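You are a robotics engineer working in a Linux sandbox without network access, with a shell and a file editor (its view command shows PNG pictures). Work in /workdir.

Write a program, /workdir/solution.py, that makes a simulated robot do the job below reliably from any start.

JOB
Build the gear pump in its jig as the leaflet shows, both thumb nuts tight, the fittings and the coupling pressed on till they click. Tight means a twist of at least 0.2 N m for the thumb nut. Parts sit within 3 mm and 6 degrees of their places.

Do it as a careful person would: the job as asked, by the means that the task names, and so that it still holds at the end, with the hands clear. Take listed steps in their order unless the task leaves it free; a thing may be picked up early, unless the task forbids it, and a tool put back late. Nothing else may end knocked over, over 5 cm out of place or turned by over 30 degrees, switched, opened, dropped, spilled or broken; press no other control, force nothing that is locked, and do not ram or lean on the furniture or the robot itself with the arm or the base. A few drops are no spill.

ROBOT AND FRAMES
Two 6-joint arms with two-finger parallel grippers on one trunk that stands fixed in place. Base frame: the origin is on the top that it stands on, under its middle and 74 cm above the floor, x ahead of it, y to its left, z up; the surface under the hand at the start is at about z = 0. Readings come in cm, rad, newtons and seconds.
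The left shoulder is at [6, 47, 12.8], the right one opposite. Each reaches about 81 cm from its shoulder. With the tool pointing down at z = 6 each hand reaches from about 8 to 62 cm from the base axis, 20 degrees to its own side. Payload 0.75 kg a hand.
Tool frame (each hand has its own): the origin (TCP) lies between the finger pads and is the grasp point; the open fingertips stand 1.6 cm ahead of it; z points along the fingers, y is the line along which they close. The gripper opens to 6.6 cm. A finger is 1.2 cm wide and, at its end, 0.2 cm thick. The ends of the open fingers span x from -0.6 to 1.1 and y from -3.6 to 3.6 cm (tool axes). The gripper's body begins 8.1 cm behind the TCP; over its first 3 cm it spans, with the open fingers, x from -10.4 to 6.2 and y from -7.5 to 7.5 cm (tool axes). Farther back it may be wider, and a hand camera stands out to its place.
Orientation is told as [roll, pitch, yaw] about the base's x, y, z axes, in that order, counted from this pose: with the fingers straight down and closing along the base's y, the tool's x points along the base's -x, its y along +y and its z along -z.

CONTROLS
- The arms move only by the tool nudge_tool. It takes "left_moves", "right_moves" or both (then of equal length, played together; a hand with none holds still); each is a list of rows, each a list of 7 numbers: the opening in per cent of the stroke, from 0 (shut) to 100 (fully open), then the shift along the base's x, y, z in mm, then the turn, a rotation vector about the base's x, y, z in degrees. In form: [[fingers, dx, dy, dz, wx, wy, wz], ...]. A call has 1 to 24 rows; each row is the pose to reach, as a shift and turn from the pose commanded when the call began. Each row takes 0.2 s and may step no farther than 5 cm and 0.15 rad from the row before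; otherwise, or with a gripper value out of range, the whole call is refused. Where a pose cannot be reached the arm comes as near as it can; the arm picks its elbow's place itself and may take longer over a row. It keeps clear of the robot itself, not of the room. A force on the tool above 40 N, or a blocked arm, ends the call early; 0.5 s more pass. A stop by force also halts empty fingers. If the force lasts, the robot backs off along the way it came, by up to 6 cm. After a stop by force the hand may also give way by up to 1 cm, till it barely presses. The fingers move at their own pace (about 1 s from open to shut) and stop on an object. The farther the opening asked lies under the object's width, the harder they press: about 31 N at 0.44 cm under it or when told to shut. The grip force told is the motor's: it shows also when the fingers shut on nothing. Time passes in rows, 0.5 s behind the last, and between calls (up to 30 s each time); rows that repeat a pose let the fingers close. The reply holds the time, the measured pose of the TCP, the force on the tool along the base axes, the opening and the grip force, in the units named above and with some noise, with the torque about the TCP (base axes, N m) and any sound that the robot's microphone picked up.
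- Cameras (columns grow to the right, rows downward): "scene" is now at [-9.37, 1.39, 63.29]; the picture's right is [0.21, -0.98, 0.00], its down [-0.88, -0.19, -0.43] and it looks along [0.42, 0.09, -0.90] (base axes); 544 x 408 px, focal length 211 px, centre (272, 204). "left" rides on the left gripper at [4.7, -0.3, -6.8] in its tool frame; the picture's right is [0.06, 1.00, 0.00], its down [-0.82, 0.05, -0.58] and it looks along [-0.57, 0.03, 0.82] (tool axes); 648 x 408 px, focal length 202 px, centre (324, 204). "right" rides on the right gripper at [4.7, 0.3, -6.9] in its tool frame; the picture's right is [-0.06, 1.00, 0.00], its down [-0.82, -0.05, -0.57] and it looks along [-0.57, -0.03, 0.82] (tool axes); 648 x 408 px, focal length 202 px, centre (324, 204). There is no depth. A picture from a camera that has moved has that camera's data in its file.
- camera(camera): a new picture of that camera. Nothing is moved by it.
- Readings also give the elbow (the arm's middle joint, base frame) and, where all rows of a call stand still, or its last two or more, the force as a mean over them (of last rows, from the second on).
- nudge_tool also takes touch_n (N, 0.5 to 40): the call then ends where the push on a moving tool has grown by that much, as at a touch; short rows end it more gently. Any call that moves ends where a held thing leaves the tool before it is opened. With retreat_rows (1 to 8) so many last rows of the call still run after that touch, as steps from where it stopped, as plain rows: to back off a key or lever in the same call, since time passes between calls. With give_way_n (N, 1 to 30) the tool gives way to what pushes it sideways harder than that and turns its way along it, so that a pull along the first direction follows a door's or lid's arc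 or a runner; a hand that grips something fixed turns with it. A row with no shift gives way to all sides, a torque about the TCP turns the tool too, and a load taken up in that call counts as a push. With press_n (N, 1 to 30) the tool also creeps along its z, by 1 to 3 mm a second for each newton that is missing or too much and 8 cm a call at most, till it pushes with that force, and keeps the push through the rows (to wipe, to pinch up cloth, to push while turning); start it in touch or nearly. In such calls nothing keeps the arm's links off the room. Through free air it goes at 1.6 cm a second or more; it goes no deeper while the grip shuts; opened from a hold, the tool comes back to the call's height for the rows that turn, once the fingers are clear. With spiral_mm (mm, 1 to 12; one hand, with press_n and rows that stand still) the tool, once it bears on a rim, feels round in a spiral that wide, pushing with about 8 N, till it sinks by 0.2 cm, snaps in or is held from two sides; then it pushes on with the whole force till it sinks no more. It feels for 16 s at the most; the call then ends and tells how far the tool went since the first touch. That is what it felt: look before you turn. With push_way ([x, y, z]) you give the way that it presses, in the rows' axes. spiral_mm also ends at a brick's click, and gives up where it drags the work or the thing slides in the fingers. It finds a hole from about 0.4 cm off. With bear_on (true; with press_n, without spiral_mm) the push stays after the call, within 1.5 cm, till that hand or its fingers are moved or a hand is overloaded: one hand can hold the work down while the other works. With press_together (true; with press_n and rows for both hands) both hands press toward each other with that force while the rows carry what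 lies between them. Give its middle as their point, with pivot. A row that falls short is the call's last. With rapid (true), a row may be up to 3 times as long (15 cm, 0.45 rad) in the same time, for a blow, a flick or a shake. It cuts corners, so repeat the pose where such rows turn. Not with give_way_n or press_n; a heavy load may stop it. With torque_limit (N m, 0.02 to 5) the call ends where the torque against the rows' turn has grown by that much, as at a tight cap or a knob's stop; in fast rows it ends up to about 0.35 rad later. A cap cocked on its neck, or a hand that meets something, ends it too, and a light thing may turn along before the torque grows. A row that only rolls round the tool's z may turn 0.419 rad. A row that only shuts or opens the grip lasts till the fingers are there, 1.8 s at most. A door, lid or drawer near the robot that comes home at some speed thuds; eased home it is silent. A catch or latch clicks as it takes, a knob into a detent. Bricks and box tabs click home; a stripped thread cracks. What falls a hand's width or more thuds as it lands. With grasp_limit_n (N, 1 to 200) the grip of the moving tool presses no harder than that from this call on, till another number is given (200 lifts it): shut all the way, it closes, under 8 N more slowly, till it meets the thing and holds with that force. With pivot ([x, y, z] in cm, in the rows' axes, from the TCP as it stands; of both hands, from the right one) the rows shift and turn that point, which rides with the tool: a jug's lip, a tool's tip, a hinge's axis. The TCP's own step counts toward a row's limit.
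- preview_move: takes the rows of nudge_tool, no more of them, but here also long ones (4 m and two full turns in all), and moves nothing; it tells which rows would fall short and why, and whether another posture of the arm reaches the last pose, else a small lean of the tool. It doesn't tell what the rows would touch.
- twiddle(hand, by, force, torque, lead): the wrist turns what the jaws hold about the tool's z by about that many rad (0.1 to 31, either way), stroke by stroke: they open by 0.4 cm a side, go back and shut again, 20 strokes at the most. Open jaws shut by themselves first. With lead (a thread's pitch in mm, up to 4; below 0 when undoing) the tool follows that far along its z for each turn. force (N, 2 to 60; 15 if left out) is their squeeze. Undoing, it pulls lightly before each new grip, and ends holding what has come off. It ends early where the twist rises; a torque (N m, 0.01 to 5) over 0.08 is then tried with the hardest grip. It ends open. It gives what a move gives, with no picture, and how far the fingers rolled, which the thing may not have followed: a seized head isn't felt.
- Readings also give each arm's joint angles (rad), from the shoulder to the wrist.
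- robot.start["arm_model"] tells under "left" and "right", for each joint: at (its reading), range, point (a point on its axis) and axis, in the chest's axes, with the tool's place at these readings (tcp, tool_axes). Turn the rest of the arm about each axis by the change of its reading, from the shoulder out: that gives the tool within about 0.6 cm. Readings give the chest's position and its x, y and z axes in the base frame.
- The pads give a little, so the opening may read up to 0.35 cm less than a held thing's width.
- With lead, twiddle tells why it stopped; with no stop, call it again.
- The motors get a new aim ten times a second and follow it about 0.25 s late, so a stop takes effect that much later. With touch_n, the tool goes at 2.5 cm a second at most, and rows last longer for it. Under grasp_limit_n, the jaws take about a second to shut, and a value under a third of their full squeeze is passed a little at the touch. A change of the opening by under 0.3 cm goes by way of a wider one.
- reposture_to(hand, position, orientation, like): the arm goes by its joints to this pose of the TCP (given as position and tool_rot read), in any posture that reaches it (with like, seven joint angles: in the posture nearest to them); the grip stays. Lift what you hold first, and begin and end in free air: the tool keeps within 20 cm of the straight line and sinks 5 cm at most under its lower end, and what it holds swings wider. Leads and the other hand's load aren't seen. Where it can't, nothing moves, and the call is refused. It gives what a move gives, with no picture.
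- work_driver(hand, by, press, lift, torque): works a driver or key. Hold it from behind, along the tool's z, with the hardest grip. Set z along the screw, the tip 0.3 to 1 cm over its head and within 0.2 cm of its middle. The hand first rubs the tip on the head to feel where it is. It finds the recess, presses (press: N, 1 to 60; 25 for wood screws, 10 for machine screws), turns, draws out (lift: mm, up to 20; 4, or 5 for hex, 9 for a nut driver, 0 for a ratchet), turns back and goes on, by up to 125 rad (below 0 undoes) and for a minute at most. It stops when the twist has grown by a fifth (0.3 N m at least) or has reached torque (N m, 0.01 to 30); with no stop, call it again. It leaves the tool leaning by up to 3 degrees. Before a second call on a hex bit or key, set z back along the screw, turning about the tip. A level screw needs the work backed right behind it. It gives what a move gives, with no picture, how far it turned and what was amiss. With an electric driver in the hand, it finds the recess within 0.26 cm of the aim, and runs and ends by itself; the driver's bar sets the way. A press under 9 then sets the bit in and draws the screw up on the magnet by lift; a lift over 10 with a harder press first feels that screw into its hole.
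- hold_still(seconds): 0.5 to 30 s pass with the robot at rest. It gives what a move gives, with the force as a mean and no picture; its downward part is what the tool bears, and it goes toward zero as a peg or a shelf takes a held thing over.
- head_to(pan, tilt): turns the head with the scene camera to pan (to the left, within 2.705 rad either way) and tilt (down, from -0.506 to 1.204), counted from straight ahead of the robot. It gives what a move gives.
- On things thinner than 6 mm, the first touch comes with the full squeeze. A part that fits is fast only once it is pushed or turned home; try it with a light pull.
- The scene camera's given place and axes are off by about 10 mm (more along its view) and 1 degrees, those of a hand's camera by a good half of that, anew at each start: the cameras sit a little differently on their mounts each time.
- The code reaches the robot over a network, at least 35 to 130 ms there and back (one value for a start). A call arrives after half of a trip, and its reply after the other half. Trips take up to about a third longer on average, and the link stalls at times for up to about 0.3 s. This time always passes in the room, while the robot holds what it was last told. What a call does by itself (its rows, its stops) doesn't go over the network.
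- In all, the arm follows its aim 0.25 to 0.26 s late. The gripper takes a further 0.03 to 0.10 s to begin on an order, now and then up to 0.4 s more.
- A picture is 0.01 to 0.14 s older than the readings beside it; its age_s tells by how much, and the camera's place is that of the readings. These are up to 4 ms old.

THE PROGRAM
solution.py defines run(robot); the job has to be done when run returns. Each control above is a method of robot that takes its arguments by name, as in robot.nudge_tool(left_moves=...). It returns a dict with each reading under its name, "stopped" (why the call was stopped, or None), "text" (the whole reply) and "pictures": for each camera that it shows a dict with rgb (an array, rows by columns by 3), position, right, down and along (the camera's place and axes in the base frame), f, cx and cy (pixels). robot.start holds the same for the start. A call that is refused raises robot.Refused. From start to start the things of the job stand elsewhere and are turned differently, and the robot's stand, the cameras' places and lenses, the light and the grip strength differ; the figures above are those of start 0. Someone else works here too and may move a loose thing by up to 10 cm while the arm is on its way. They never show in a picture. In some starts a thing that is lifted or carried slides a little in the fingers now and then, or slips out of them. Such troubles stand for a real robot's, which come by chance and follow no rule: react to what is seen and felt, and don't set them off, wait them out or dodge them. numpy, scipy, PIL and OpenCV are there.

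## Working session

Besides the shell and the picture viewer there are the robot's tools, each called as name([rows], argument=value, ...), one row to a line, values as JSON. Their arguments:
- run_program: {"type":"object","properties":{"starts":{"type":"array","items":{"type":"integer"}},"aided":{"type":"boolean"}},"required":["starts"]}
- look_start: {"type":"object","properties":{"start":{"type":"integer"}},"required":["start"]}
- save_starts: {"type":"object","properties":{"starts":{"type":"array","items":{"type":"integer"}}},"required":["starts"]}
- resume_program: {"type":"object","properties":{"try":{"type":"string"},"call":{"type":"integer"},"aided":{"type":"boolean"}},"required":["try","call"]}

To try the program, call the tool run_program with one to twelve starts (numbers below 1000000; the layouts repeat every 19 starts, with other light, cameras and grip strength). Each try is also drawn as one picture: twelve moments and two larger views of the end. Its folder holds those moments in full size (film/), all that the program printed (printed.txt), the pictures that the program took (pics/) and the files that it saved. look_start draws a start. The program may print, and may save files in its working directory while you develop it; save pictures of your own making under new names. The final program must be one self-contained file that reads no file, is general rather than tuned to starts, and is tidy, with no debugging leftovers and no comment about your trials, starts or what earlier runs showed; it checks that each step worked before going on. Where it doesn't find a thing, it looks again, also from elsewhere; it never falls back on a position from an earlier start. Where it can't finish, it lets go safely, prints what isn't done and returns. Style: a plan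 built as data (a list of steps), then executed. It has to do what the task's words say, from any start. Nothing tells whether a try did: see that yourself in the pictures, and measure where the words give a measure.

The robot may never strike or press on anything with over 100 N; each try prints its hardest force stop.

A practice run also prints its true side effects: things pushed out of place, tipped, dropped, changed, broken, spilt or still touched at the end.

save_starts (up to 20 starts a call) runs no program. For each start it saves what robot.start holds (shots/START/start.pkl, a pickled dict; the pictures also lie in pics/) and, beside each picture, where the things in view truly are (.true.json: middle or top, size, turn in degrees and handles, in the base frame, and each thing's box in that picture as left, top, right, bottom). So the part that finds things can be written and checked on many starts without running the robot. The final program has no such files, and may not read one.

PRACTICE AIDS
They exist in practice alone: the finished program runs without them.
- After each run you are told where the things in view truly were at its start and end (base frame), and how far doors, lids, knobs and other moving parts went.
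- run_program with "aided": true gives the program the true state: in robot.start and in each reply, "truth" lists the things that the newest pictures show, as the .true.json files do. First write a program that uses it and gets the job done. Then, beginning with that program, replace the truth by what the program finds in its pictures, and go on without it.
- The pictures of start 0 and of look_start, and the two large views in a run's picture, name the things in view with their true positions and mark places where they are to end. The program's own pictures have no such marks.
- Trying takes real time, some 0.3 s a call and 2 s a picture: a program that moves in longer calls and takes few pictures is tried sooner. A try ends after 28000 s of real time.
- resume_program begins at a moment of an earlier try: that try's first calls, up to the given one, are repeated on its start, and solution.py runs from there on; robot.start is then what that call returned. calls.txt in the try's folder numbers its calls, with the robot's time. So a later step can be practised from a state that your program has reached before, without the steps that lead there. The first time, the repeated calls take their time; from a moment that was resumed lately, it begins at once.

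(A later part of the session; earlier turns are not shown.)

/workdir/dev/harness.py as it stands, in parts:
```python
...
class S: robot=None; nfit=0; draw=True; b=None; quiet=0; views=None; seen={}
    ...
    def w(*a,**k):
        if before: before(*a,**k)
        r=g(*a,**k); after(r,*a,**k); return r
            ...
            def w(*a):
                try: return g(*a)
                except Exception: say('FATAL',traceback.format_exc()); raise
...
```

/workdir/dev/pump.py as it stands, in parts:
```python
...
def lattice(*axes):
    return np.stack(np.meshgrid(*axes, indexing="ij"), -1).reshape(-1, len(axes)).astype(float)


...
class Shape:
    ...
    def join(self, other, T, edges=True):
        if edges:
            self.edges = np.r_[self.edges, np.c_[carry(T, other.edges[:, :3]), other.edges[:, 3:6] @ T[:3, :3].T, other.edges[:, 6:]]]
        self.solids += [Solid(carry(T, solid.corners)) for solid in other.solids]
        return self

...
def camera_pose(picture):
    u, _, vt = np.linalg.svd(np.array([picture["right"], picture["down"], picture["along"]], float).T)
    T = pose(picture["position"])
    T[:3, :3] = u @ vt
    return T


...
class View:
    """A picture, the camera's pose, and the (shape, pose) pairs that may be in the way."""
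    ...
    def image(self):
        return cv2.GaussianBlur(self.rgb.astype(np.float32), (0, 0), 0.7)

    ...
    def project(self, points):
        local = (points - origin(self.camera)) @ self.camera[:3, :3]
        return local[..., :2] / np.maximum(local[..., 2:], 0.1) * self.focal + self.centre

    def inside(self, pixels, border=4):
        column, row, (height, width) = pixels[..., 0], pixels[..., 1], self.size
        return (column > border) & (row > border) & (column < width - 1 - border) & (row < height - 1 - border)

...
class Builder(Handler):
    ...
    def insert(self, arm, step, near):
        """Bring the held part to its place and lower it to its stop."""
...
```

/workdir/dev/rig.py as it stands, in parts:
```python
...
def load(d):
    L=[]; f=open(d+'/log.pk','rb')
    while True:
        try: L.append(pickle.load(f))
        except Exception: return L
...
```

View /workdir/tmp/a.png

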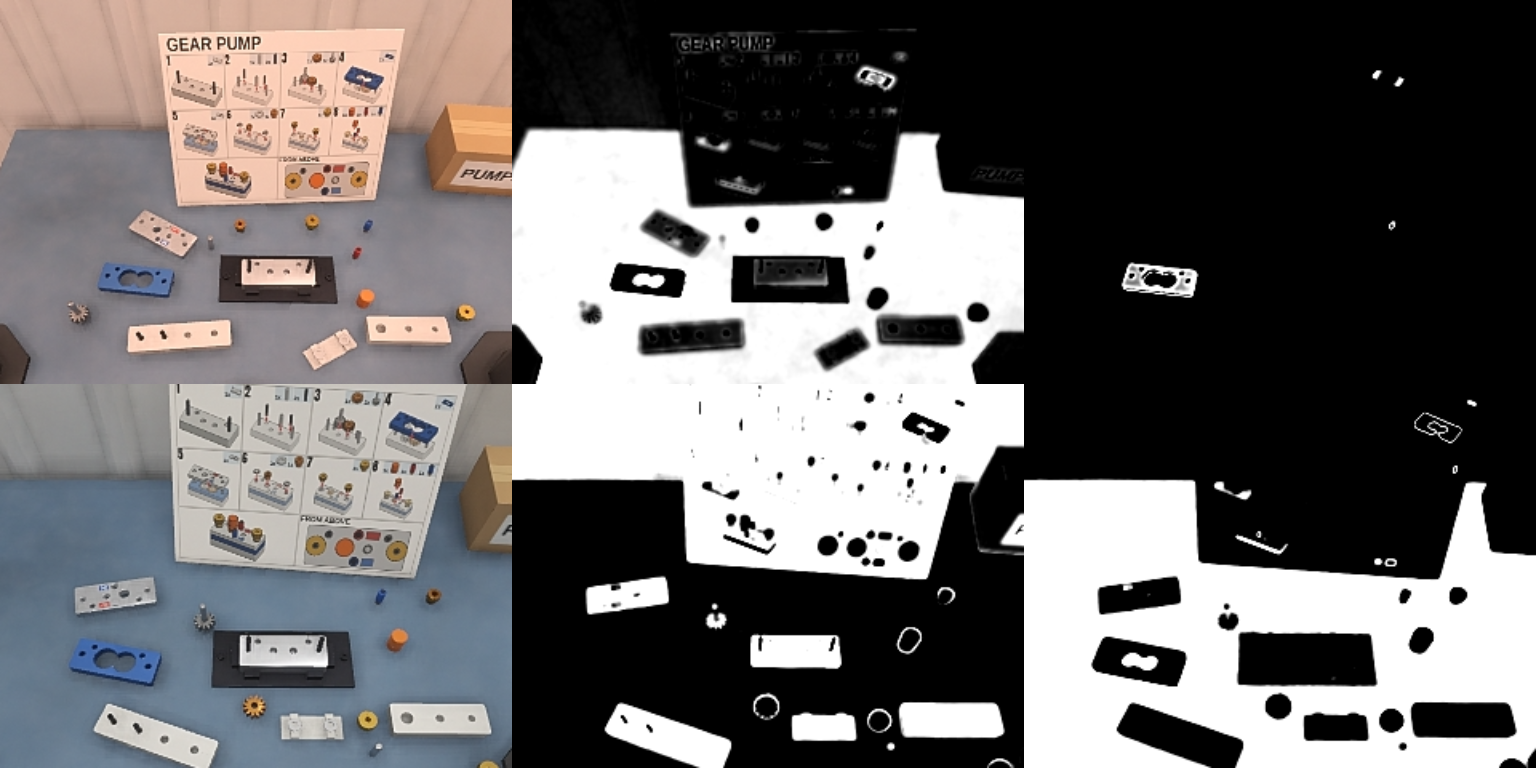

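```bash
cd /workdir && ls shots | sort -n | tr '\n' ' '; cat > tmp/l3.py <<'EOF'
import sys,os,glob,json; sys.path.insert(0,'/workdir/dev')
from replay import *
seen={}
for d in sorted(glob.glob('/workdir/runs/*_start*'))+glob.glob('/workdir/shots/*'):
    no=int(d.split('start')[1]) if 'start' in d else int(os.path.basename(d))
    if no not in seen and os.path.exists(d+'/pics/000_scene.png'): seen[no]=d
W=[]
for no,d in sorted(seen.items()):
    out=[]
    for c in('scene','left','right'):
        fn=f'{d}/pics/000_{c}.png'; p=json.load(open(fn[:-4]+'.json')); p['rgb']=cv2.imread(fn)[:,:,::-1].copy()
        v=View(p,camera_pose(p))
        px=v.project(lattice(np.arange(0,50,0.5),np.arange(-40,40,0.5),[0]))
        col,row=np.unique(px[v.inside(px)].astype(int),axis=0).T
        cs=v.image[row,col]+8; w=np.log(cs[:,0]/cs[:,2]); ok=cs[:,1]>50
        m=np.median(w[ok]); sel=ok&(abs(w-m)<0.08); mat=np.median(cs[sel],0)
        out.append('%5.2f %.2f %s'%(m,sel.sum()/ok.sum(),np.round(mat).astype(int))); W.append((m,sel.sum()/ok.sum(),mat[1],np.log(mat[1]**2/mat[0]/mat[2])/2))
    if max(w[0] for w in W[-3:])>-0.15 or min(w[0] for w in W[-3:])<-0.48: print(no,' | '.join(out))
W=np.array(W); print(len(W)); print(np.percentile(W,[0,1,5,25,50,75,95,99,100],axis=0))
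EOF
./py tmp/l3.py
```

```text
0 1 2 3 4 5 6 7 8 9 10 11 12 13 14 15 16 17 18 38 39 40 41 42 43 44 45 46 47 48 49 50 51 52 53 54 55 56 57 58 59 60 61 69 70 71 72 73 74 75 77 78 79 80 81 82 83 84 85 86 87 88 89 Traceback (most recent call last):
  File "/workdir/tmp/l3.py", line 11, in <module>
    fn=f'{d}/pics/000_{c}.png'; p=json.load(open(fn[:-4]+'.json')); p['rgb']=cv2.imread(fn)[:,:,::-1].copy()
                                            ~~~~^^^^^^^^^^^^^^^^^
FileNotFoundError: [Errno 2] No such file or directory: '/workdir/runs/002_start1/pics/000_scene.json'
```

save_starts(starts=[200,201,202,203,204,205,206,207,208,209,210,211,212,213,214,215,216,217,218,219])

```text
shots/200: start.pkl, pics/000_scene.true.json, pics/000_right.true.json, pics/000_left.true.json
shots/201: start.pkl, pics/000_scene.true.json, pics/000_right.true.json, pics/000_left.true.json
shots/202: start.pkl, pics/000_scene.true.json, pics/000_right.true.json, pics/000_left.true.json
shots/203: start.pkl, pics/000_scene.true.json, pics/000_right.true.json, pics/000_left.true.json
shots/204: start.pkl, pics/000_scene.true.json, pics/000_right.true.json, pics/000_left.true.json
shots/205: start.pkl, pics/000_scene.true.json, pics/000_right.true.json, pics/000_left.true.json
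shots/206: start.pkl, pics/000_scene.true.json, pics/000_right.true.json, pics/000_left.true.json
shots/207: start.pkl, pics/000_scene.true.json, pics/000_right.true.json, pics/000_left.true.json
shots/208: start.pkl, pics/000_scene.true.json, pics/000_right.true.json, pics/000_left.true.json
shots/209: start.pkl, pics/000_scene.true.json, pics/000_right.true.json, pics/000_left.true.json
shots/210: start.pkl, pics/000_scene.true.json, pics/000_right.true.json, pics/000_left.true.json
shots/211: start.pkl, pics/000_scene.true.json, pics/000_right.true.json, pics/000_left.true.json
shots/212: start.pkl, pics/000_scene.true.json, pics/000_right.true.json, pics/000_left.true.json
shots/213: start.pkl, pics/000_scene.true.json, pics/000_right.true.json, pics/000_left.true.json
shots/214: start.pkl, pics/000_scene.true.json, pics/000_right.true.json, pics/000_left.true.json
shots/215: start.pkl, pics/000_scene.true.json, pics/000_right.true.json, pics/000_left.true.json
shots/216: start.pkl, pics/000_scene.true.json, pics/000_right.true.json, pics/000_left.true.json
shots/217: start.pkl, pics/000_scene.true.json, pics/000_right.true.json, pics/000_left.true.json
shots/218: start.pkl, pics/000_scene.true.json, pics/000_right.true.json, pics/000_left.true.json
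shots/219: start.pkl, pics/000_scene.true.json, pics/000_right.true.json, pics/000_left.true.json
```

save_starts(starts=[220,221,222,223,224,225,226,227,228,229,230,231,232,233,234,235,236,237,238,239])

```text
shots/220: start.pkl, pics/000_scene.true.json, pics/000_right.true.json, pics/000_left.true.json
shots/221: start.pkl, pics/000_scene.true.json, pics/000_right.true.json, pics/000_left.true.json
shots/222: start.pkl, pics/000_scene.true.json, pics/000_right.true.json, pics/000_left.true.json
shots/223: start.pkl, pics/000_scene.true.json, pics/000_right.true.json, pics/000_left.true.json
shots/224: start.pkl, pics/000_scene.true.json, pics/000_right.true.json, pics/000_left.true.json
shots/225: start.pkl, pics/000_scene.true.json, pics/000_right.true.json, pics/000_left.true.json
shots/226: start.pkl, pics/000_scene.true.json, pics/000_right.true.json, pics/000_left.true.json
shots/227: start.pkl, pics/000_scene.true.json, pics/000_right.true.json, pics/000_left.true.json
shots/228: start.pkl, pics/000_scene.true.json, pics/000_right.true.json, pics/000_left.true.json
shots/229: start.pkl, pics/000_scene.true.json, pics/000_right.true.json, pics/000_left.true.json
shots/230: start.pkl, pics/000_scene.true.json, pics/000_right.true.json, pics/000_left.true.json
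shots/231: start.pkl, pics/000_scene.true.json, pics/000_right.true.json, pics/000_left.true.json
shots/232: start.pkl, pics/000_scene.true.json, pics/000_right.true.json, pics/000_left.true.json
shots/233: start.pkl, pics/000_scene.true.json, pics/000_right.true.json, pics/000_left.true.json
shots/234: start.pkl, pics/000_scene.true.json, pics/000_right.true.json, pics/000_left.true.json
shots/235: start.pkl, pics/000_scene.true.json, pics/000_right.true.json, pics/000_left.true.json
shots/236: start.pkl, pics/000_scene.true.json, pics/000_right.true.json, pics/000_left.true.json
shots/237: start.pkl, pics/000_scene.true.json, pics/000_right.true.json, pics/000_left.true.json
shots/238: start.pkl, pics/000_scene.true.json, pics/000_right.true.json, pics/000_left.true.json
shots/239: start.pkl, pics/000_scene.true.json, pics/000_right.true.json, pics/000_left.true.json
```

save_starts(starts=[240,241,242,243,244,245,246,247,248,249,250,251,252,253,254,255,256,257,258,259])

```text
shots/240: start.pkl, pics/000_scene.true.json, pics/000_right.true.json, pics/000_left.true.json
shots/241: start.pkl, pics/000_scene.true.json, pics/000_right.true.json, pics/000_left.true.json
shots/242: start.pkl, pics/000_scene.true.json, pics/000_right.true.json, pics/000_left.true.json
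shots/243: start.pkl, pics/000_scene.true.json, pics/000_right.true.json, pics/000_left.true.json
shots/244: start.pkl, pics/000_scene.true.json, pics/000_right.true.json, pics/000_left.true.json
shots/245: start.pkl, pics/000_scene.true.json, pics/000_right.true.json, pics/000_left.true.json
shots/246: start.pkl, pics/000_scene.true.json, pics/000_right.true.json, pics/000_left.true.json
shots/247: start.pkl, pics/000_scene.true.json, pics/000_right.true.json, pics/000_left.true.json
shots/248: start.pkl, pics/000_scene.true.json, pics/000_right.true.json, pics/000_left.true.json
shots/249: start.pkl, pics/000_scene.true.json, pics/000_right.true.json, pics/000_left.true.json
shots/250: start.pkl, pics/000_scene.true.json, pics/000_right.true.json, pics/000_left.true.json
shots/251: start.pkl, pics/000_scene.true.json, pics/000_right.true.json, pics/000_left.true.json
shots/252: start.pkl, pics/000_scene.true.json, pics/000_right.true.json, pics/000_left.true.json
shots/253: start.pkl, pics/000_scene.true.json, pics/000_right.true.json, pics/000_left.true.json
shots/254: start.pkl, pics/000_scene.true.json, pics/000_right.true.json, pics/000_left.true.json
shots/255: start.pkl, pics/000_scene.true.json, pics/000_right.true.json, pics/000_left.true.json
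shots/256: start.pkl, pics/000_scene.true.json, pics/000_right.true.json, pics/000_left.true.json
shots/257: start.pkl, pics/000_scene.true.json, pics/000_right.true.json, pics/000_left.true.json
shots/258: start.pkl, pics/000_scene.true.json, pics/000_right.true.json, pics/000_left.true.json
shots/259: start.pkl, pics/000_scene.true.json, pics/000_right.true.json, pics/000_left.true.json
```

```bash
cd /workdir && sed -i "s#os.path.exists(d+'/pics/000_scene.png')#os.path.exists(d+'/pics/000_scene.json')#" tmp/l3.py && ./py tmp/l3.py
```

```text
9 -0.11 0.80 [142 152 160] | -0.12 0.72 [130 138 147] | -0.19 0.71 [111 124 134]
10 -0.35 0.78 [ 98 117 141] | -0.14 0.76 [108 114 126] | -0.14 0.72 [107 112 125]
41 -0.14 0.74 [138 153 159] | -0.14 0.74 [138 151 159] | -0.15 0.73 [164 182 192]
59 -0.24 0.79 [129 147 165] | -0.15 0.67 [139 151 162] | -0.24 0.63 [130 148 167]
75 -0.18 0.78 [125 140 151] | -0.18 0.74 [118 132 142] | -0.14 0.65 [130 142 150]
80 -0.17 0.80 [134 149 160] | -0.24 0.71 [148 171 189] | -0.13 0.65 [152 164 174]
83  0.00 0.73 [141 136 142] | -0.29 0.72 [122 144 164] | -0.24 0.68 [133 152 171]
89 -0.14 0.77 [118 128 137] | -0.20 0.71 [120 135 148] | -0.26 0.91 [111 128 144]
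95 -0.20 0.72 [115 130 140] | -0.24 0.63 [121 143 157] | -0.13 0.68 [151 164 174]
259 -0.31 0.79 [114 135 156] | -0.14 0.73 [106 114 123] | -0.18 0.55 [142 157 174]
387
[[ -0.43   0.55 100.39  -0.04]
 [ -0.39   0.6  104.44  -0.02]
 [ -0.35   0.63 111.45  -0.  ]
 [ -0.29   0.69 123.18   0.01]
 [ -0.26   0.72 132.6    0.01]
 [ -0.22   0.77 142.78   0.02]
 [ -0.16   0.82 156.68   0.04]
 [ -0.13   0.91 170.84   0.04]
 [  0.     0.97 216.06   0.05]]
```

```bash
cd /workdir && awk '/== c.* 10 thumb nut/,/== c.* 11 thumb/' runs/036_start88/dbg.txt | cut -c1-200 | head -120
```

```text
== c583 10 thumb nut t 907 cpu 113 15:02
  hold thumb nut [43.4 -15.2 0.0] -> [36.9 -0.2 6.7] right 1.3 leans 0 0 yaws 0 -105
  #130 c585 measure thumb nut [0.3 -0.3 0.3 0.0 -0.0 -0.0] n109 merit 1.48 err [0.4 -0.2 0.7] tilt 0/0
  hold thumb nut [43.4 -15.2 0.1] -> [36.9 -0.2 6.7] right 1.3 leans 0 0 yaws 0 -105
  #131 c588 measure thumb nut [0.1 -0.3 0.5 0.0 0.1 -0.0] n109 merit 1.16 err [0.6 -0.4 1.1] tilt 0/0
  c589 settle [0.5 -0.9 -6.4 0.0 -0.3 0.0]
  c590 lower [0.2 0.0 -0.0 0.4 -0.2 0.0] z 1.91 F [2.3 1.6 3.7] w 4.44
  c591 shut -> 2.57 25.3N
  #132 c598 GAUGE thumb nut firm [0.3 0.0 0.3 0.2 1.3 1.5] merits 0.61 0.61 0.59 before err [-1.1 -1.0 1.0] tilt 0/0 after err [-1.1 -1.0 0.7] tilt 1/0
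  #133 c601 fit jig [-0.6 -0.3 -0.5 -0.1 0.0 0.1] sup 1.00 n79
  c605 lower [0.4 0.5 3.8 0.3 -0.1 0.4] z 7.52 F [-3.2 -3.4 -5.7] w 2.57
  #134 c606 fit jig [-0.6 -0.2 -0.4 0.0 0.0 0.0] sup 1.00 n76
  c606 settle [-0.4 -0.2 -9.0 -0.2 0.2 -0.4]
  c613 lower [0.4 0.9 -1.1 0.4 -0.0 -0.3] z 6.11 F [7.1 10.6 15.4] w 2.52
  #135 c620 measure thumb nut [-1.4 -1.4 2.3 -0.0 0.0 -0.0] n109 merit 1.16 err [-1.8 -1.7 -3.2] tilt 0/0
  c620 settle [-1.4 -0.2 -10.4 -0.7 -0.1 -0.0]
  c623 lower [0.6 0.5 7.1 0.4 0.5 0.0] z 8.89 F [-10.5 -14.8 -3.0] w 3.79
TROUBLE c625 the thumb nut was missed by the fingers
== c625 recover t 966 cpu 115 15:04
  #138 c632 INSPECT thumb nut at [36.8 -0.3 7.5] -> [36.9 -0.1 6.6] merit 0.83 sup 0.83 n366 err [-0.1 -0.2 0.3] tilt 0/0 cpu 136
  c648 stands outlet fitting [25.5 3.4 -0.1] merit 1.28 err [-0.9 0.1 -1.3] tilt 0/0
  c648 stands thumb nut [0.0 0.0 0.0] merit 0.00 
  #141 c655 INSPECT thumb nut at [37.0 -5.6 0.0] -> [37.2 -1.1 9.8] merit 0.51 sup 0.48 n137 err [0.5 -4.1 10.0] tilt 146/0 cpu 182
  #144 c662 INSPECT thumb nut at [37.0 -12.6 0.0] -> [36.7 -11.4 6.9] merit 0.15 sup 0.36 n402 err [-2.3 -124.6 -9.4] tilt 93/0 cpu 226
  #147 c670 INSPECT thumb nut at [36.9 1.4 0.0] -> [37.0 -0.1 6.7] merit 0.77 sup 0.66 n375 err [-0.0 -0.1 0.7] tilt 2/0 cpu 263
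  #148 c708 fit jig [-9.0 -4.0 -18.8 -0.0 0.1 -0.4] sup 0.59 n369
  c708 stands leaflet [55.6 -2.5 0.0] merit 1.11 true ?
  c708 stands shaft block [26.1 19.0 -0.1] merit 1.56 err [-0.4 -0.0 -0.5] tilt 0/0
  c708 stands fitting block [26.5 -28.2 0.0] merit 1.55 err [0.4 -0.9 0.4] tilt 0/0
  c708 stands ribbed rest [27.6 -14.8 -0.1] merit 1.33 err [0.2 -0.2 -0.6] tilt 0/0
  c708 stands thumb nut [48.3 -25.0 -0.0] merit 1.42 err [1.3 -0.1 -0.2] tilt 0/0
  c708 stands coupling [34.5 -30.9 0.0] merit 1.47 err [1.3 -1.0 0.1] tilt 0/0
  c708 stands inlet fitting [17.1 -15.5 0.0] merit 1.19 err [0.1 -0.7 -0.3] tilt 0/0
  c708 stands outlet fitting [25.5 3.4 0.0] merit 1.29 err [-0.2 0.1 -0.5] tilt 0/0
  c708 stands thumb nut [0.0 0.0 0.0] merit 0.00 
  #151 c715 INSPECT thumb nut at [37.0 -5.6 0.0] -> [36.9 -0.2 6.6] merit 0.66 sup 0.79 n110 err [-0.4 -0.9 0.3] tilt 1/0 cpu 319
  #154 c721 INSPECT thumb nut at [37.0 -12.6 0.0] -> [37.3 -16.3 2.4] merit 0.21 sup 0.29 n339 err [-108.2 94.9 20.9] tilt 43/0 cpu 361
  accept False 0.08 0.64
  TRUTH thumb nut [0.0 5.5] z [6.6, 9.0] yaw -55.0 tilt 0
  hold thumb nut [36.9 -0.1 6.6] -> [36.9 -0.2 6.7] right 2.6 leans 0 0 yaws -144 -135
  #155 c723 measure thumb nut [0.2 -0.6 0.2 -0.0 0.1 -0.0] n106 merit 1.27 err [0.1 -0.8 0.5] tilt 1/0
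  hold thumb nut [37.0 -0.2 6.7] -> [36.9 -0.2 6.7] right 2.6 leans 1 0 yaws -129 -135
  #156 c726 measure thumb nut [-0.8 -0.3 0.1 -0.0 0.0 0.0] n109 merit 1.10 err [-0.8 -1.1 0.6] tilt 1/0
  c727 settle [-0.2 0.0 -8.5 -0.2 0.0 0.3]
  c729 lower [-0.2 0.9 0.7 0.2 -0.3 -0.4] z 8.53 F [12.5 20.2 1.6] w 4.49
  c730 shut -> 2.55 24.9N
  #157 c734 measure thumb nut [0.4 0.1 0.0 0.1 -0.1 0.0] n109 merit 1.26 err [-1.0 0.2 0.2] tilt 0/0
  c734 settle [-0.3 -0.4 -1.7 -0.5 0.2 -0.0]
  c734 lower [0.3 0.4 0.7 0.5 -0.2 0.0] z 8.58 F [12.4 18.3 1.9] w 3.73
  c734 settle [-0.3 -0.4 -1.7 -0.5 0.2 -0.0]
  c735 shut -> 2.6 25.6N
  REGRIP pinch-nut [0.2 0.8 1.7] turned 5.6 [-0.5 -0.3 -0.8]
  #158 c740 measure thumb nut [0.3 -0.1 0.2 0.1 -0.1 0.0] n109 merit 1.30 err [-0.7 0.1 1.3] tilt 0/0
  c740 settle [-0.9 -0.7 -8.2 -0.6 0.4 -0.0]
  c741 lower [-0.1 -1.2 -8.0 -0.7 0.5 0.1] z 7.63 F [-3.4 -7.0 -0.3] w 3.77
  c742 settle [-0.3 0.6 7.2 0.5 -0.5 0.0]
  c743 shut -> 2.6 24.5N
  REGRIP pinch-nut [-0.0 0.3 -7.7] turned 11.2 [-1.3 -4.3 3.4]
  #159 c749 measure thumb nut [0.1 0.0 0.3 0.1 -0.1 -0.0] n110 merit 1.22 err [-0.6 0.1 1.7] tilt 0/0
  c749 settle [0.9 -0.0 -18.4 0.5 -0.5 -0.0]
  c755 lower [-0.3 -0.1 0.6 -2.0 0.9 -0.0] z 8.43 F [-6.1 -9.8 -1.0] w 3.8
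  c757 settle [-0.1 -0.2 -2.9 2.0 -0.9 0.1]
  c758 shut -> 2.54 24.9N
  REGRIP pinch-nut [-0.0 0.3 2.9] turned 16.8 [-9.8 -15.6 0.2]
  #160 c763 measure thumb nut [0.2 0.3 -0.7 0.1 -0.2 -0.0] n116 merit 1.32 err [-0.3 -0.6 1.0] tilt 0/0
  c765 settle [-1.9 -4.1 0.3 1.2 -0.5 0.1]
  c765 lower [1.9 4.1 -1.3 -1.2 0.5 0.0] z 8.07 F [5.9 9.6 3.0] w 3.72
  c767 settle [0.8 0.5 0.9 2.5 -1.1 -0.2]
  c768 shut -> 2.59 24.8N
  REGRIP pinch-nut [-0.7 -0.0 1.3] turned 22.4 [-12.0 -19.2 -1.2]
  #161 c773 measure thumb nut [-0.1 -0.1 -0.0 0.1 -0.2 -0.0] n116 merit 1.26 err [-0.5 0.3 1.0] tilt 0/0
  c775 settle [-1.3 -1.3 -0.9 2.1 -0.8 -0.2]
  c775 lower [1.3 1.3 -0.1 -2.1 0.8 0.0] z 8.09 F [-8.6 -13.8 -3.8] w 3.78
  c777 settle [-0.5 -0.4 -3.1 2.3 -1.0 0.0]
  c778 shut -> 2.59 25.5N
  REGRIP pinch-nut [0.2 0.5 3.2] turned 28.0 [-7.4 -13.6 0.4]
  #162 c783 measure thumb nut [0.5 -0.4 0.1 0.2 -0.3 -0.0] n116 merit 1.31 err [0.0 -0.1 1.1] tilt 0/0
  c785 settle [-0.6 -3.2 -4.3 1.6 -0.9 0.1]
  c786 lower [0.5 0.7 0.1 -2.2 0.9 -0.0] z 8.02 F [1.2 2.0 0.3] w 3.82
  c788 settle [-0.4 -0.6 -0.9 2.3 -1.0 -0.0]
  c789 shut -> 2.61 25.1N
  REGRIP pinch-nut [-0.1 0.8 0.9] turned 33.6 [5.1 6.5 2.8]
  c790 ! {'stopped': 'stopped in row 3 (right hand): the torque grew by the amount asked; the commanded pose is now the measured one'}
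  TIGHTEN False -2.517:-0.07 -2.505:0.13 -2.474:0.17 -2.454:0.29 -2.422:0.36 -2.390:0.31 -2.361:0.26 -2.329:0.25 -2.299:0.22 -2.262:0.21 -2.229:0.16 -2.199:0.10 -2.174:0.14 -2.142:0.12 -2.111:0.07 -2.
  #163 c810 measure thumb nut [0.1 0.1 0.1 0.2 -0.1 -0.0] n112 merit 1.31 err [0.2 -0.1 1.1] tilt 0/0
  c812 settle [-2.5 -1.9 -8.1 1.4 -1.2 0.1]
  c816 lower [-1.2 -0.2 5.8 -2.0 2.4 0.1] z 8.59 F [7.7 12.2 2.2] w 3.78
TROUBLE c818 the thumb nut was missed by the fingers
== c818 recover t 1516 cpu 363 15:21
  #166 c826 INSPECT thumb nut at [37.0 -0.2 7.3] -> [36.9 -0.1 6.0] merit 0.79 sup 0.76 n343 err [-0.4 0.4 0.1] tilt 0/0 cpu 382
  c840 stands outlet fitting [25.5 3.4 0.0] merit 1.29 err [-0.3 0.1 -0.3] tilt 0/0
  c840 stands thumb nut [0.0 0.0 0.0] merit 0.00 
  #169 c847 INSPECT thumb nut at [37.0 -5.6 0.0] -> [36.9 -0.3 6.0] merit 0.56 sup 0.82 n239 err [-0.4 -0.9 -0.3] tilt 2/0 cpu 425
  #172 c853 INSPECT thumb nut at [37.0 -12.6 0.0] -> [37.0 -14.9 2.3] merit 0.13 sup 0.20 n339 err [-110.7 90.1 6.3] tilt 112/0 cpu 464
  #175 c861 INSPECT thumb nut at [36.9 1.4 0.0] -> [36.9 -0.2 6.0] merit 0.56 sup 0.73 n249 err [-0.2 -0.4 -0.2] tilt 1/0 cpu 509
  #176 c901 fit jig [-10.2 -4.1 -17.5 0.2 0.3 -0.3] sup 0.60 n370
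  c901 stands leaflet [55.9 -2.4 0.0] merit 1.20 true ?
  c901 stands shaft block [26.1 19.0 0.0] merit 1.55 err [-0.7 0.3 0.3] tilt 0/0
  c901 stands fitting block [26.5 -28.2 -0.0] merit 1.55 err [0.3 -0.7 -0.1] tilt 0/0
  c901 stands ribbed rest [27.6 -14.8 -0.0] merit 1.29 err [-0.0 0.1 -0.5] tilt 0/0
  c901 stands thumb nut [48.3 -25.0 -0.1] merit 1.36 err [1.3 -0.0 -0.8] tilt 0/0
  c901 stands coupling [34.5 -30.9 -0.1] merit 1.45 err [1.0 -0.8 -0.5] tilt 0/0
  c901 stands inlet fitting [17.0 -15.4 0.1] merit 1.18 err [-0.2 -0.4 0.1] tilt 0/0
  c901 stands outlet fitting [25.5 3.4 0.1] merit 1.26 err [-0.5 0.3 0.4] tilt 0/0
  c901 stands thumb nut [0.0 0.0 0.0] merit 0.00 
  #179 c909 INSPECT thumb nut at [37.0 -5.6 0.0] -> [36.9 -0.2 6.0] merit 0.70 sup 0.76 n351 err [-0.8 -0.3 0.2] tilt 1/0 cpu 562
  #182 c917 INSPECT thumb nut at [37.0 -12.6 0.0] -> [36.6 -14.8 3.2] merit 0.10 sup 0.14 n317 err [-114.6 90.6 17.9] tilt 99/0 cpu 601
  #185 c926 INSPECT thumb nut at [36.9 1.4 0.0] -> [37.0 -0.2 6.0] merit 0.68 sup 0.75 n285 err [0.2 -0.2 -0.4] tilt 2/0 cpu 644
  #186 c965 fit jig [-10.1 -4.1 -17.6 0.2 0.3 -0.3] sup 0.60 n370
  c965 stands leaflet [55.5 -2.5 0.1] merit 1.24 true ?
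  c965 stands shaft block [26.1 19.0 -0.0] merit 1.56 err [-0.3 0.0 -0.3] tilt 0/0
  c965 stands fitting block [26.5 -28.2 -0.0] merit 1.54 err [0.6 -0.8 -0.1] tilt 0/0
  c965 stands ribbed rest [27.6 -14.8 -0.0] merit 1.37 true ?
  c965 stands thumb nut [48.3 -25.0 0.0] merit 1.42 err [1.2 -0.0 0.0] tilt 0/0
  c965 stands coupling [34.4 -30.9 -0.0] merit 1.46 err [0.8 -0.9 -0.4] tilt 0/0
  c965 stands inlet fitting [17.1 -15.5 0.1] merit 1.18 err [0.2 -0.8 0.1] tilt 0/0
  c965 stands outlet fitting [25.5 3.4 0.1] merit 1.34 err [-0.2 0.3 0.2] tilt 0/0
  c965 stands thumb nut [37.7 4.8 0.8] merit 0.17 err [7.7 49.4 -52.1] tilt 0/0
  #189 c972 INSPECT thumb nut at [37.0 -5.6 0.0] -> [36.9 -0.2 6.0] merit 0.75 sup 0.77 n246 err [-0.4 -0.2 -0.1] tilt 1/0 cpu 695
  accept False 0.04 0.02
```

```bash
cd /workdir && cat dev/calls.py; ./py dev/calls.py 036_start88 604-626 | cut -c1-210; ./py dev/calls.py 036_start88 806-818 | cut -c1-210
```

```text
"""Compact list of calls with picture names: RUN a-b"""
import sys,glob,os
run=sys.argv[1]; a,b=map(int,sys.argv[2].split('-'))
pics=sorted((int(os.path.basename(f).split('_')[0]),os.path.basename(f)[:-4]) for f in glob.glob(f'/workdir/runs/{run}/pics/*.png'))[3:]
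t=0;k=0;out=[]
for l in open(f'/workdir/runs/{run}/calls.txt'):
    w=l.split(); n,tt,name=int(w[0]),float(w[1]),w[3]
    s=f'{tt-t:.1f}'; t=tt
    if name=='camera': s='['+pics[k][1]+']'; k+=1
    elif name!='nudge_tool': s=name[:3].upper()
    if a<=n<=b: out.append((f'\n{n}: ' if n%20==0 or n==a else '')+s)
print(' '.join(out))

604: 1.1 1.0 [656_right] 1.1 1.0 1.0 1.1 1.0 1.0 1.0 1.1 5.0 1.0 1.3 1.4 3.6 
620: [671_right] 1.6 1.0 1.0 1.1 1.2 5.0

806: 1.0 1.0 1.2 1.2 [868_right] 1.2 1.0 1.4 1.4 1.1 1.1 1.0 1.2
```

```bash
cd /workdir && for s in 92 93; do grep -B9 -A4 -E "TROUBLE" runs/036_start$s/dbg.txt | cut -c1-200; done; grep -B6 -A4 -E "TROUBLE" runs/036_start90/dbg.txt | cut -c1-200
```

```text
  c518 lower [-0.0 -0.4 -0.7 -0.1 0.4 -0.0] z 1.81 F [1.1 2.0 3.6] w 4.46
  c519 shut -> 2.53 30.6N
  #116 c526 GAUGE thumb nut firm [0.5 0.0 -0.2 -0.0 1.0 0.0] merits 0.67 0.68 0.68 before err [-1.2 -1.6 -0.6] tilt 0/1 after err [-1.4 -1.8 -0.3] tilt 1/1
  #117 c529 fit jig [-0.8 -1.7 -0.9 -0.1 -0.0 0.0] sup 1.00 n49
  c531 lower [-0.4 -0.4 -0.0 -0.1 0.0 -0.1] z 7.10 F [-2.8 -5.3 1.5] w 2.53
  #118 c532 fit jig [-0.7 -1.4 -0.8 -0.1 -0.0 0.0] sup 1.00 n46
  c534 settle [0.0 0.2 -4.5 -0.0 0.0 0.1]
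  c539 lower [0.9 1.8 5.4 0.3 -0.1 -0.4] z 6.70 F [-2.1 -3.9 5.8] w 2.53
  #119 c545 measure thumb nut [4.8 2.5 -0.4 -0.1 0.1 -0.0] n114 merit 0.21 err [179.3 258.1 66.1] tilt 0/0
TROUBLE c547 the thumb nut is not where it was
== c547 recover t 734 cpu 65 14:59
  #122 c554 INSPECT thumb nut at [26.8 -0.1 7.9] -> [27.6 -2.5 7.0] merit 0.15 sup 0.29 n349 err [175.1 231.9 67.6] tilt 39/0 cpu 83
  c568 stands coupling [34.8 -0.3 -0.2] merit 1.36 err [0.4 -0.3 -2.1] tilt 0/0
  c568 stands inlet fitting [17.2 2.1 -0.2] merit 1.06 err [-1.8 -0.7 -2.2] tilt 0/0
--
  c642 lower [-0.1 -0.7 -1.3 0.2 0.1 0.1] z 1.81 F [0.7 -0.6 5.0] w 4.53
  c643 shut -> 2.53 31.3N
  #138 c650 GAUGE thumb nut firm [0.5 -0.0 0.1 0.2 1.1 -0.1] merits 0.61 0.64 0.65 before err [-1.8 -1.1 0.6] tilt 0/0 after err [-2.1 -1.3 0.4] tilt 1/0
  #139 c653 fit jig [-0.9 -1.3 -1.1 -0.1 -0.0 0.1] sup 1.00 n54
  c654 lower [0.6 -1.0 -1.8 -0.6 0.5 -0.2] z 6.90 F [-6.6 -14.5 -2.9] w 2.53
  #140 c655 fit jig [-0.7 -1.6 -0.9 -0.1 -0.0 0.1] sup 0.98 n52
  c657 settle [-0.2 -0.1 -2.8 0.3 -0.6 -0.0]
  c661 lower [1.6 3.8 6.1 0.4 0.5 0.1] z 6.76 F [-5.1 -12.3 -1.9] w 2.53
  #141 c667 measure thumb nut [4.6 1.8 -0.6 -0.1 0.1 -0.0] n114 merit 0.19 err [-152.1 -113.9 66.6] tilt 0/180
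TROUBLE c669 the thumb nut is not where it was
== c669 recover t 1092 cpu 248 15:08
  #144 c677 INSPECT thumb nut at [26.9 0.0 7.9] -> [30.2 1.2 5.5] merit 0.08 sup 0.20 n343 err [-130.6 -103.2 53.5] tilt 32/180 cpu 269
  c692 stands coupling [34.7 -0.3 0.1] merit 1.31 err [-0.5 -0.3 0.7] tilt 0/0
  c692 stands inlet fitting [17.2 2.1 -0.2] merit 1.14 err [-1.9 -1.0 -2.9] tilt 0/0
  #109 c427 measure thumb nut [0.1 0.4 -0.3 -0.0 0.0 0.0] n119 merit 1.34 err [0.6 0.1 0.7] tilt 0/0
  c429 settle [0.3 0.6 -4.9 0.2 -0.4 0.1]
  c430 lower [0.2 1.0 -0.3 -0.2 0.2 -0.1] z 1.84 F [3.2 -4.6 2.8] w 4.47
  c431 shut -> 2.59 24.6N
  #110 c438 GAUGE thumb nut firm [-0.2 0.0 0.3 -0.3 0.4 -1.2] merits 0.73 0.72 0.73 before err [-1.1 1.1 0.3] tilt 0/0 after err [-1.0 0.7 0.1] tilt 1/0
  c440 settle [0.3 -0.1 -10.8 0.2 -0.2 -0.0]
  c445 lower [0.1 -0.4 6.2 -0.0 -0.1 0.1] z 0.02 F [0.8 1.6 6.0] w 2.59
  hold thumb nut [49.8 -17.7 -0.0] -> [36.9 -0.7 6.7] right 0.6 leans 0 0 yaws -150 -45
  #111 c450 measure thumb nut [0.0 0.0 0.0 -0.0 0.0 -0.0] n103 merit 0.01 err [3.7 -63.1 -0.4] tilt 0/0
TROUBLE c450 the thumb nut is not where it was
== c450 recover t 641 cpu 53 14:54
  #114 c456 INSPECT thumb nut at [49.8 -17.7 1.2] -> [52.1 -14.7 1.0] merit 0.09 sup 0.19 n365 err [35.3 -32.9 6.6] tilt 46/0 cpu 65
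  c469 stands thumb nut [49.4 -11.6 -0.1] merit 1.47 err [-0.6 -1.5 -1.5] tilt 0/0
  #117 c475 INSPECT thumb nut at [49.4 -11.6 -0.1] -> [49.3 -11.6 -0.1] merit 1.43 sup 0.82 n346 err [-1.0 -1.7 -0.6] tilt 1/0 cpu 72
--
  #120 c491 GAUGE thumb nut firm [-0.2 -0.0 0.1 -0.1 -0.1 -0.1] merits 0.63 0.63 0.65 before err [-1.1 -1.4 0.4] tilt 1/1 after err [-0.9 -1.3 0.3] tilt 1/1
  #121 c494 fit jig [-0.8 -0.8 -0.3 -0.0 -0.0 0.1] sup 1.00 n43
  c496 lower [-0.7 0.3 -1.2 0.1 0.9 0.2] z 7.04 F [-7.3 -8.4 -1.3] w 2.57
  #122 c497 fit jig [-1.0 -0.8 -0.3 -0.1 -0.0 0.1] sup 1.00 n41
  c499 settle [-0.1 0.1 -2.7 0.0 -0.9 0.2]
  c505 lower [0.8 0.5 0.2 0.5 0.6 -0.0] z 6.23 F [11.6 16.4 15.2] w 2.57
  #123 c512 measure thumb nut [-0.8 -1.4 2.3 0.0 0.0 0.0] n108 merit 1.35 err [-0.8 -1.6 -1.8] tilt 0/0
  c514 settle [-0.2 -2.0 -10.8 0.6 -0.5 -0.3]
  c517 lower [-0.6 -1.8 8.8 -1.5 1.1 -0.1] z 9.20 F [-10.7 -15.7 -3.7] w 3.8
TROUBLE c519 the thumb nut was missed by the fingers
== c519 recover t 758 cpu 74 14:58
  #126 c526 INSPECT thumb nut at [36.8 -0.9 7.6] -> [36.8 -0.8 6.6] merit 1.02 sup 0.77 n342 err [-0.2 -1.2 -0.1] tilt 0/0 cpu 90
  accept False 0.13 0.59
  TRUTH thumb nut [0.0 5.4] z [6.6, 9.0] yaw 122.0 tilt 0
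  #146 c664 check inlet fitting [0.3 -0.2 0.1 -0.0 -0.1 0.0] n53 merit 1.18 err [-0.7 -0.4 -0.9] tilt 0/0
  accept True 0.00 0.00
  TRUTH inlet fitting [-1.8 -0.1] z [4.8, 7.9] yaw 145.0 tilt 0
== c664 13 outlet fitting t 958 cpu 71 15:11
  hold outlet fitting [-2.7 -11.7 -0.2] -> [27.9 -5.7 4.8] right 0.6 leans 0 0 yaws -60 -45
  c665 ! {'right hand out of reach, approached as far as the arm can': "row 15 (row 15: the arm would meet the robot's body; short by 0.9 cm and 0.035 rad)"}
TROUBLE c665 the right arm was stopped on its way
== c665 recover t 962 cpu 71 15:11
  hold outlet fitting [-2.7 -11.7 -0.2] -> [27.9 -5.7 4.8] right 1.8 leans 0 0 yaws 75 -45
  #147 c669 measure outlet fitting [-0.1 -0.2 -0.1 -0.0 -0.0 0.0] n62 merit 1.41 err [-1.9 1.2 -2.2] tilt 0/0
  hold outlet fitting [-2.7 -11.7 -0.2] -> [27.9 -5.7 4.8] right 1.8 leans 0 0 yaws 75 -45
```

```bash
cd /workdir && cat > tmp/n4.py <<'EOF'
import sys,glob; sys.path.insert(0,'/workdir/dev')
import rig, numpy as np
d=sys.argv[1]; L=rig.load('/workdir/runs/'+d)
for rng in sys.argv[2:]:
    a,b=map(int,rng.split('-')); p0=None
    for i in range(a,b+1):
        n,kw,r,t=L[i]
        if n=='camera':
            if p0 is not None:
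                tr=[(t['centre'],t['tilt']) for t in r.get('truth',[]) if t['name']=='thumb nut']
                print('  ',i,'cam',tr)
            continue
        if n!='nudge_tool': print('  ',i,n); continue
        side=[k for k in kw if k.endswith('moves')][0].split('_')[0]
        if p0 is None: p0=np.array(r[side+'_position']); print(d,side,p0)
        rows=np.array(kw[side+'_moves'])
        print('  ',i,'ROLL' if 'torque_limit' in kw else 'back' if 'rapid' in kw else '    ',len(rows),'g%3.0f'%rows[-1,0],np.round(rows[-1,1:4],1),'pos',np.round(10*(np.array(r[side+'_position'])-p0),1),'F',r[side+'_wrist_force'],'T',r[side+'_ft_torque'][2],'w',r[side+'_gripper_width'],'q',np.round(r[side+'_joint angles'],3)[[0,1,3,4,5,6]].tolist(),(r['stopped'] or '')[:30],r.get('heard',''))
EOF
./py tmp/n4.py 036_start92 529-546 653-668 | cut -c1-220; ./py tmp/n4.py 036_start88 602-624 | cut -c1-220
```

```text
036_start92 right [26.85 -1.06  9.61]
   530      4 g  0 [-0.2 -1.9 -7. ] pos [0. 0. 0.] F [1.9, 4.0, 3.9] T 0.01 w 2.53 q [1.15, 0.572, 1.171, -0.014, 1.415, 0.047]  
   531      2 g  0 [ 0.4  0.9 -1.1] pos [ 0.5  0.3 -1.1] F [-2.8, -5.3, 1.5] T -0.04 w 2.53 q [1.15, 0.576, 1.173, -0.014, 1.412, 0.047]  
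   532 cam [([26.5, -0.6, 8.3], 1), ([9.0, -26.1, 1.2], 0)]
   533      2 g  0 [ 0.3  0.7 -0. ] pos [ 0.6  0.3 -1.3] F [-3.4, -8.3, -1.2] T 0.0 w 2.53 q [1.15, 0.576, 1.173, -0.014, 1.412, 0.047]  
   534      2 g  0 [0.3 0.6 0. ] pos [ 0.9  0.7 -1.5] F [-0.2, -0.9, 2.0] T -0.01 w 2.53 q [1.15, 0.576, 1.173, -0.014, 1.41, 0.047]  
   535      2 g  0 [ 0.1  0.3 -3.3] pos [ 1.1  1.  -3.5] F [-2.6, -6.2, 0.4] T 0.0 w 2.53 q [1.148, 0.579, 1.173, -0.014, 1.407, 0.047]  
   536      2 g  0 [ 0.   0.  -3.3] pos [ 1.5  2.2 -5. ] F [-6.3, -12.3, 1.3] T 0.0 w 2.53 q [1.148, 0.583, 1.173, -0.014, 1.4, 0.047]  
   537      2 g  0 [ 0.1  0.1 -3. ] pos [ 1.6  2.2 -5. ] F [1.0, 1.6, 11.4] T -0.02 w 2.53 q [1.148, 0.583, 1.173, -0.014, 1.4, 0.047]  
   538      2 g  0 [ 0.   0.1 -3. ] pos [ 1.7  2.3 -5. ] F [-3.2, -6.4, 8.8] T -0.06 w 2.53 q [1.148, 0.583, 1.173, -0.012, 1.4, 0.047]  
   539      2 g  0 [0.5 1.1 7.7] pos [ 1.8  2.6 -5.1] F [-2.1, -3.9, 5.8] T 0.0 w 2.53 q [1.148, 0.583, 1.173, -0.012, 1.398, 0.051]  
   540      2 g  0 [-0.4 -0.9 -4.5] pos [ 2.1  3.1 -5.1] F [-0.1, -0.4, 9.0] T -0.03 w 2.53 q [1.148, 0.583, 1.173, -0.012, 1.396, 0.052]  
   541 ROLL 20 g  0 [ 0.  0. -0.] pos [ 5.9  2.1 -4.9] F [-1.2, -4.9, 5.8] T 0.05 w 2.53 q [1.141, 0.585, 1.171, -0.014, 1.393, 2.789]  
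   542      2 g  0 [0.4 0.9 4.5] pos [ 5.9  2.1 -5. ] F [3.4, 0.0, 5.9] T 0.02 w 2.53 q [1.141, 0.585, 1.171, -0.014, 1.393, 2.794]  
   543      2 g 57 [0. 0. 0.] pos [ 4.   3.  -5.4] F [0.4, -2.6, 0.9] T 0.04 w 3.76 q [1.145, 0.585, 1.171, -0.012, 1.393, 2.796]  
   544 back 15 g 57 [0. 0. 0.] pos [ 2.4  2.4 -7.2] F [-3.9, -8.6, 0.3] T -0.01 w 3.76 q [1.147, 0.585, 1.176, -0.01, 1.391, -2.787]  
   545 cam [([25.1, 34.7, 1.4], 90), ([9.0, -26.1, 1.2], 0)]
   546      2 g 52 [0. 0. 0.] pos [ 2.4  2.6 -7.2] F [-3.3, -5.9, 0.1] T -0.03 w 3.43 q [1.147, 0.585, 1.175, -0.01, 1.391, -2.801]  
036_start92 right [26.99 -1.08  9.27]
   654      4 g  0 [ 0.1  0.2 -6.9] pos [0. 0. 0.] F [-6.6, -14.5, -2.9] T -0.02 w 2.53 q [1.148, 0.581, 1.169, -0.017, 1.415, 0.309]  
   655 cam [([26.5, 42.5, 1.4], 90), ([26.6, -0.7, 8.1], 0)]
   656      2 g  0 [-0.5  1.1 -0. ] pos [-0.2  0.2 -0.4] F [-5.5, -13.2, -2.2] T -0.04 w 2.53 q [1.15, 0.583, 1.169, -0.017, 1.415, 0.305]  
   657      2 g  0 [-0.1  0.5 -0. ] pos [-0.1  0.7 -0.2] F [-5.5, -12.6, -2.4] T 0.01 w 2.53 q [1.15, 0.583, 1.168, -0.017, 1.414, 0.305]  
   658      2 g  0 [-0.1 -0.1 -3.3] pos [ 0.9  2.5 -0.9] F [-2.8, -4.7, 1.5] T 0.0 w 2.53 q [1.15, 0.583, 1.168, -0.017, 1.405, 0.305]  
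   659      2 g  0 [ 0.1  0.1 -3. ] pos [ 1.3  3.6 -1.6] F [-2.4, -6.5, 2.6] T 0.03 w 2.53 q [1.148, 0.585, 1.168, -0.017, 1.398, 0.305]  
   660      2 g  0 [ 0.1  0.1 -3. ] pos [ 1.3  3.6 -1.7] F [0.6, 2.9, 9.7] T -0.03 w 2.53 q [1.148, 0.585, 1.168, -0.017, 1.398, 0.305]  
   661      2 g  0 [1.4 2.8 7.8] pos [ 1.2  4.1 -1.5] F [-5.1, -12.3, -1.9] T -0.02 w 2.53 q [1.148, 0.588, 1.162, -0.012, 1.401, 0.304]  
   662      2 g  0 [-0.4 -0.9 -4.5] pos [ 1.9  5.1 -1.6] F [-4.7, -9.7, 0.4] T -0.01 w 2.53 q [1.148, 0.588, 1.162, -0.014, 1.396, 0.302]  
   663 ROLL 18 g  0 [0. 0. 0.] pos [ 4.2  3.6 -1.6] F [0.4, -2.8, 3.0] T 0.06 w 2.53 q [1.143, 0.59, 1.161, -0.012, 1.4, 2.786]  
   664      2 g  0 [0.4 0.9 4.5] pos [ 2.9  4.9 -1.3] F [-6.4, -14.9, -3.3] T 0.01 w 2.53 q [1.145, 0.59, 1.157, -0.012, 1.4, 2.8]  
   665      2 g 57 [0. 0. 0.] pos [ 2.8  5.2 -1.1] F [-5.2, -12.8, -2.2] T 0.03 w 3.76 q [1.147, 0.59, 1.155, -0.012, 1.4, 2.8]  
   666 back 15 g 57 [0. 0. 0.] pos [ 2.7  5.1 -2.6] F [-0.3, -1.7, 0.4] T -0.02 w 3.76 q [1.147, 0.592, 1.162, -0.012, 1.395, -2.793]  
   667 cam [([26.5, 42.5, 1.4], 90), ([42.2, 11.2, 1.2], 180)]
   668      2 g 52 [0. 0. 0.] pos [ 2.7  5.1 -2.6] F [-2.2, -5.0, -0.9] T -0.02 w 3.46 q [1.147, 0.592, 1.161, -0.012, 1.395, -2.801]  
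036_start88 right [36.94 -0.84  9.46]
   602      4 g  0 [-0.5 -0.7 -7. ] pos [0. 0. 0.] F [14.0, 22.4, 1.8] T -0.01 w 2.57 q [0.998, 0.81, 0.754, -0.051, 1.59, -0.248]  
   603      2 g  0 [ 0.3  0.4 -1.1] pos [0.1 0.2 0.3] F [8.9, 14.7, -0.7] T -0.01 w 2.57 q [0.998, 0.808, 0.754, -0.051, 1.59, -0.248]  
   604      2 g  0 [ 0.1  0.1 -3. ] pos [ 0.6  0.7 -0.6] F [13.0, 18.8, 1.5] T -0.02 w 2.57 q [0.998, 0.808, 0.759, -0.051, 1.583, -0.255]  
   605      2 g  0 [0.3 0.2 3.5] pos [0.6 0.8 2.6] F [-3.2, -3.4, -5.7] T -0.03 w 2.57 q [0.998, 0.808, 0.747, -0.051, 1.593, -0.257]  
   606 cam [([47.7, -25.4, 1.2], 0), ([36.5, -0.5, 8.7], 1)]
   607      2 g  0 [ -0.4  -0.7 -26.7] pos [ 0.5  1.3 -1.8] F [-1.0, -1.8, 2.0] T 0.02 w 2.57 q [0.998, 0.813, 0.754, -0.049, 1.585, -0.251]  
   608      2 g  0 [-0.4 -0.7 -3.3] pos [ 0.6  0.4 -5.4] F [7.4, 10.8, 11.2] T -0.01 w 2.57 q [0.997, 0.81, 0.771, -0.049, 1.571, -0.251]  
   609      2 g  0 [-0.1 -0.2 -3.2] pos [ 0.7  0.5 -5.3] F [-6.6, -9.8, 1.0] T 0.07 w 2.57 q [0.997, 0.81, 0.771, -0.049, 1.571, -0.248]  
   610      2 g  0 [-0. -0. -3.] pos [ 0.7  0.4 -5.3] F [1.0, 1.5, 8.4] T 0.03 w 2.57 q [0.997, 0.81, 0.771, -0.049, 1.571, -0.248]  
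   611      2 g  0 [-0. -0. -3.] pos [ 0.8  0.6 -6.7] F [8.0, 11.2, 15.8] T 0.0 w 2.53 q [0.997, 0.808, 0.778, -0.049, 1.564, -0.248]  
   612      2 g  0 [-0. -0. -3.] pos [ 0.7  0.7 -8.1] F [5.2, 9.3, 16.8] T 0.03 w 2.53 q [0.997, 0.808, 0.784, -0.049, 1.557, -0.248]  
   613      2 g  0 [-0.  -0.1 -3. ] pos [  0.7   1.  -11.6] F [7.1, 10.6, 15.4] T 0.0 w 2.52 q [0.997, 0.808, 0.796, -0.049, 1.543, -0.248]  
   614      2 g  0 [-0.6 -1.  -5.2] pos [  0.8   0.8 -14.6] F [6.5, 11.0, 17.4] T -0.03 w 2.38 q [0.997, 0.806, 0.808, -0.047, 1.532, -0.248]  
   615 ROLL 22 g  0 [0. 0. 0.] pos [  0.5   0.3 -15.5] F [7.5, 12.1, 17.3] T 0.02 w 2.39 q [0.998, 0.812, 0.803, -0.051, 1.539, 2.787]  
   616      2 g  0 [0.6 1.  5.2] pos [  0.5   0.4 -15.6] F [4.9, 7.9, 14.5] T 0.05 w 2.39 q [0.998, 0.81, 0.805, -0.051, 1.538, 2.794]  
   617      2 g 57 [0. 0. 0.] pos [ -0.1  -0.2 -19.4] F [-0.8, -1.0, 1.7] T 0.0 w 3.79 q [0.998, 0.813, 0.812, -0.049, 1.532, 2.794]  
   618      4 g 57 [ 0.1  0.5 26.6] pos [-0.1 -0.2  3.8] F [-10.5, -17.8, -2.8] T -0.01 w 3.79 q [0.998, 0.813, 0.735, -0.051, 1.611, 2.794]  
   619 back 15 g 57 [0. 0. 0.] pos [0.1 0.1 0.7] F [-4.1, -6.7, -0.5] T 0.0 w 3.79 q [0.998, 0.822, 0.726, -0.049, 1.614, -2.794]  
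   620 cam [([47.7, -25.4, 1.2], 0), ([36.5, -0.5, 7.8], 0)]
   621      4 g 57 [-1.2 -0.2 -5. ] pos [-0.8 -0.7 -0.3] F [-7.7, -11.7, -1.1] T 0.02 w 3.79 q [0.998, 0.824, 0.728, -0.047, 1.62, -2.801]  
   622      2 g 57 [-0.1 -0.1 -2.9] pos [-0.5 -0.6 -0.8] F [-3.2, -4.3, 1.5] T -0.04 w 3.79 q [0.998, 0.826, 0.728, -0.047, 1.616, -2.801]  
   623      2 g 57 [0.6 0.2 6.2] pos [-0.6 -0.2 -1.4] F [-10.5, -14.8, -3.0] T 0.01 w 3.79 q [0.998, 0.829, 0.724, -0.047, 1.62, -2.801]  
   624      2 g 52 [0. 0. 0.] pos [-0.5 -0.5 -0.4] F [-9.8, -16.0, -3.2] T 0.01 w 3.46 q [0.998, 0.829, 0.719, -0.047, 1.625, -2.801]  
```

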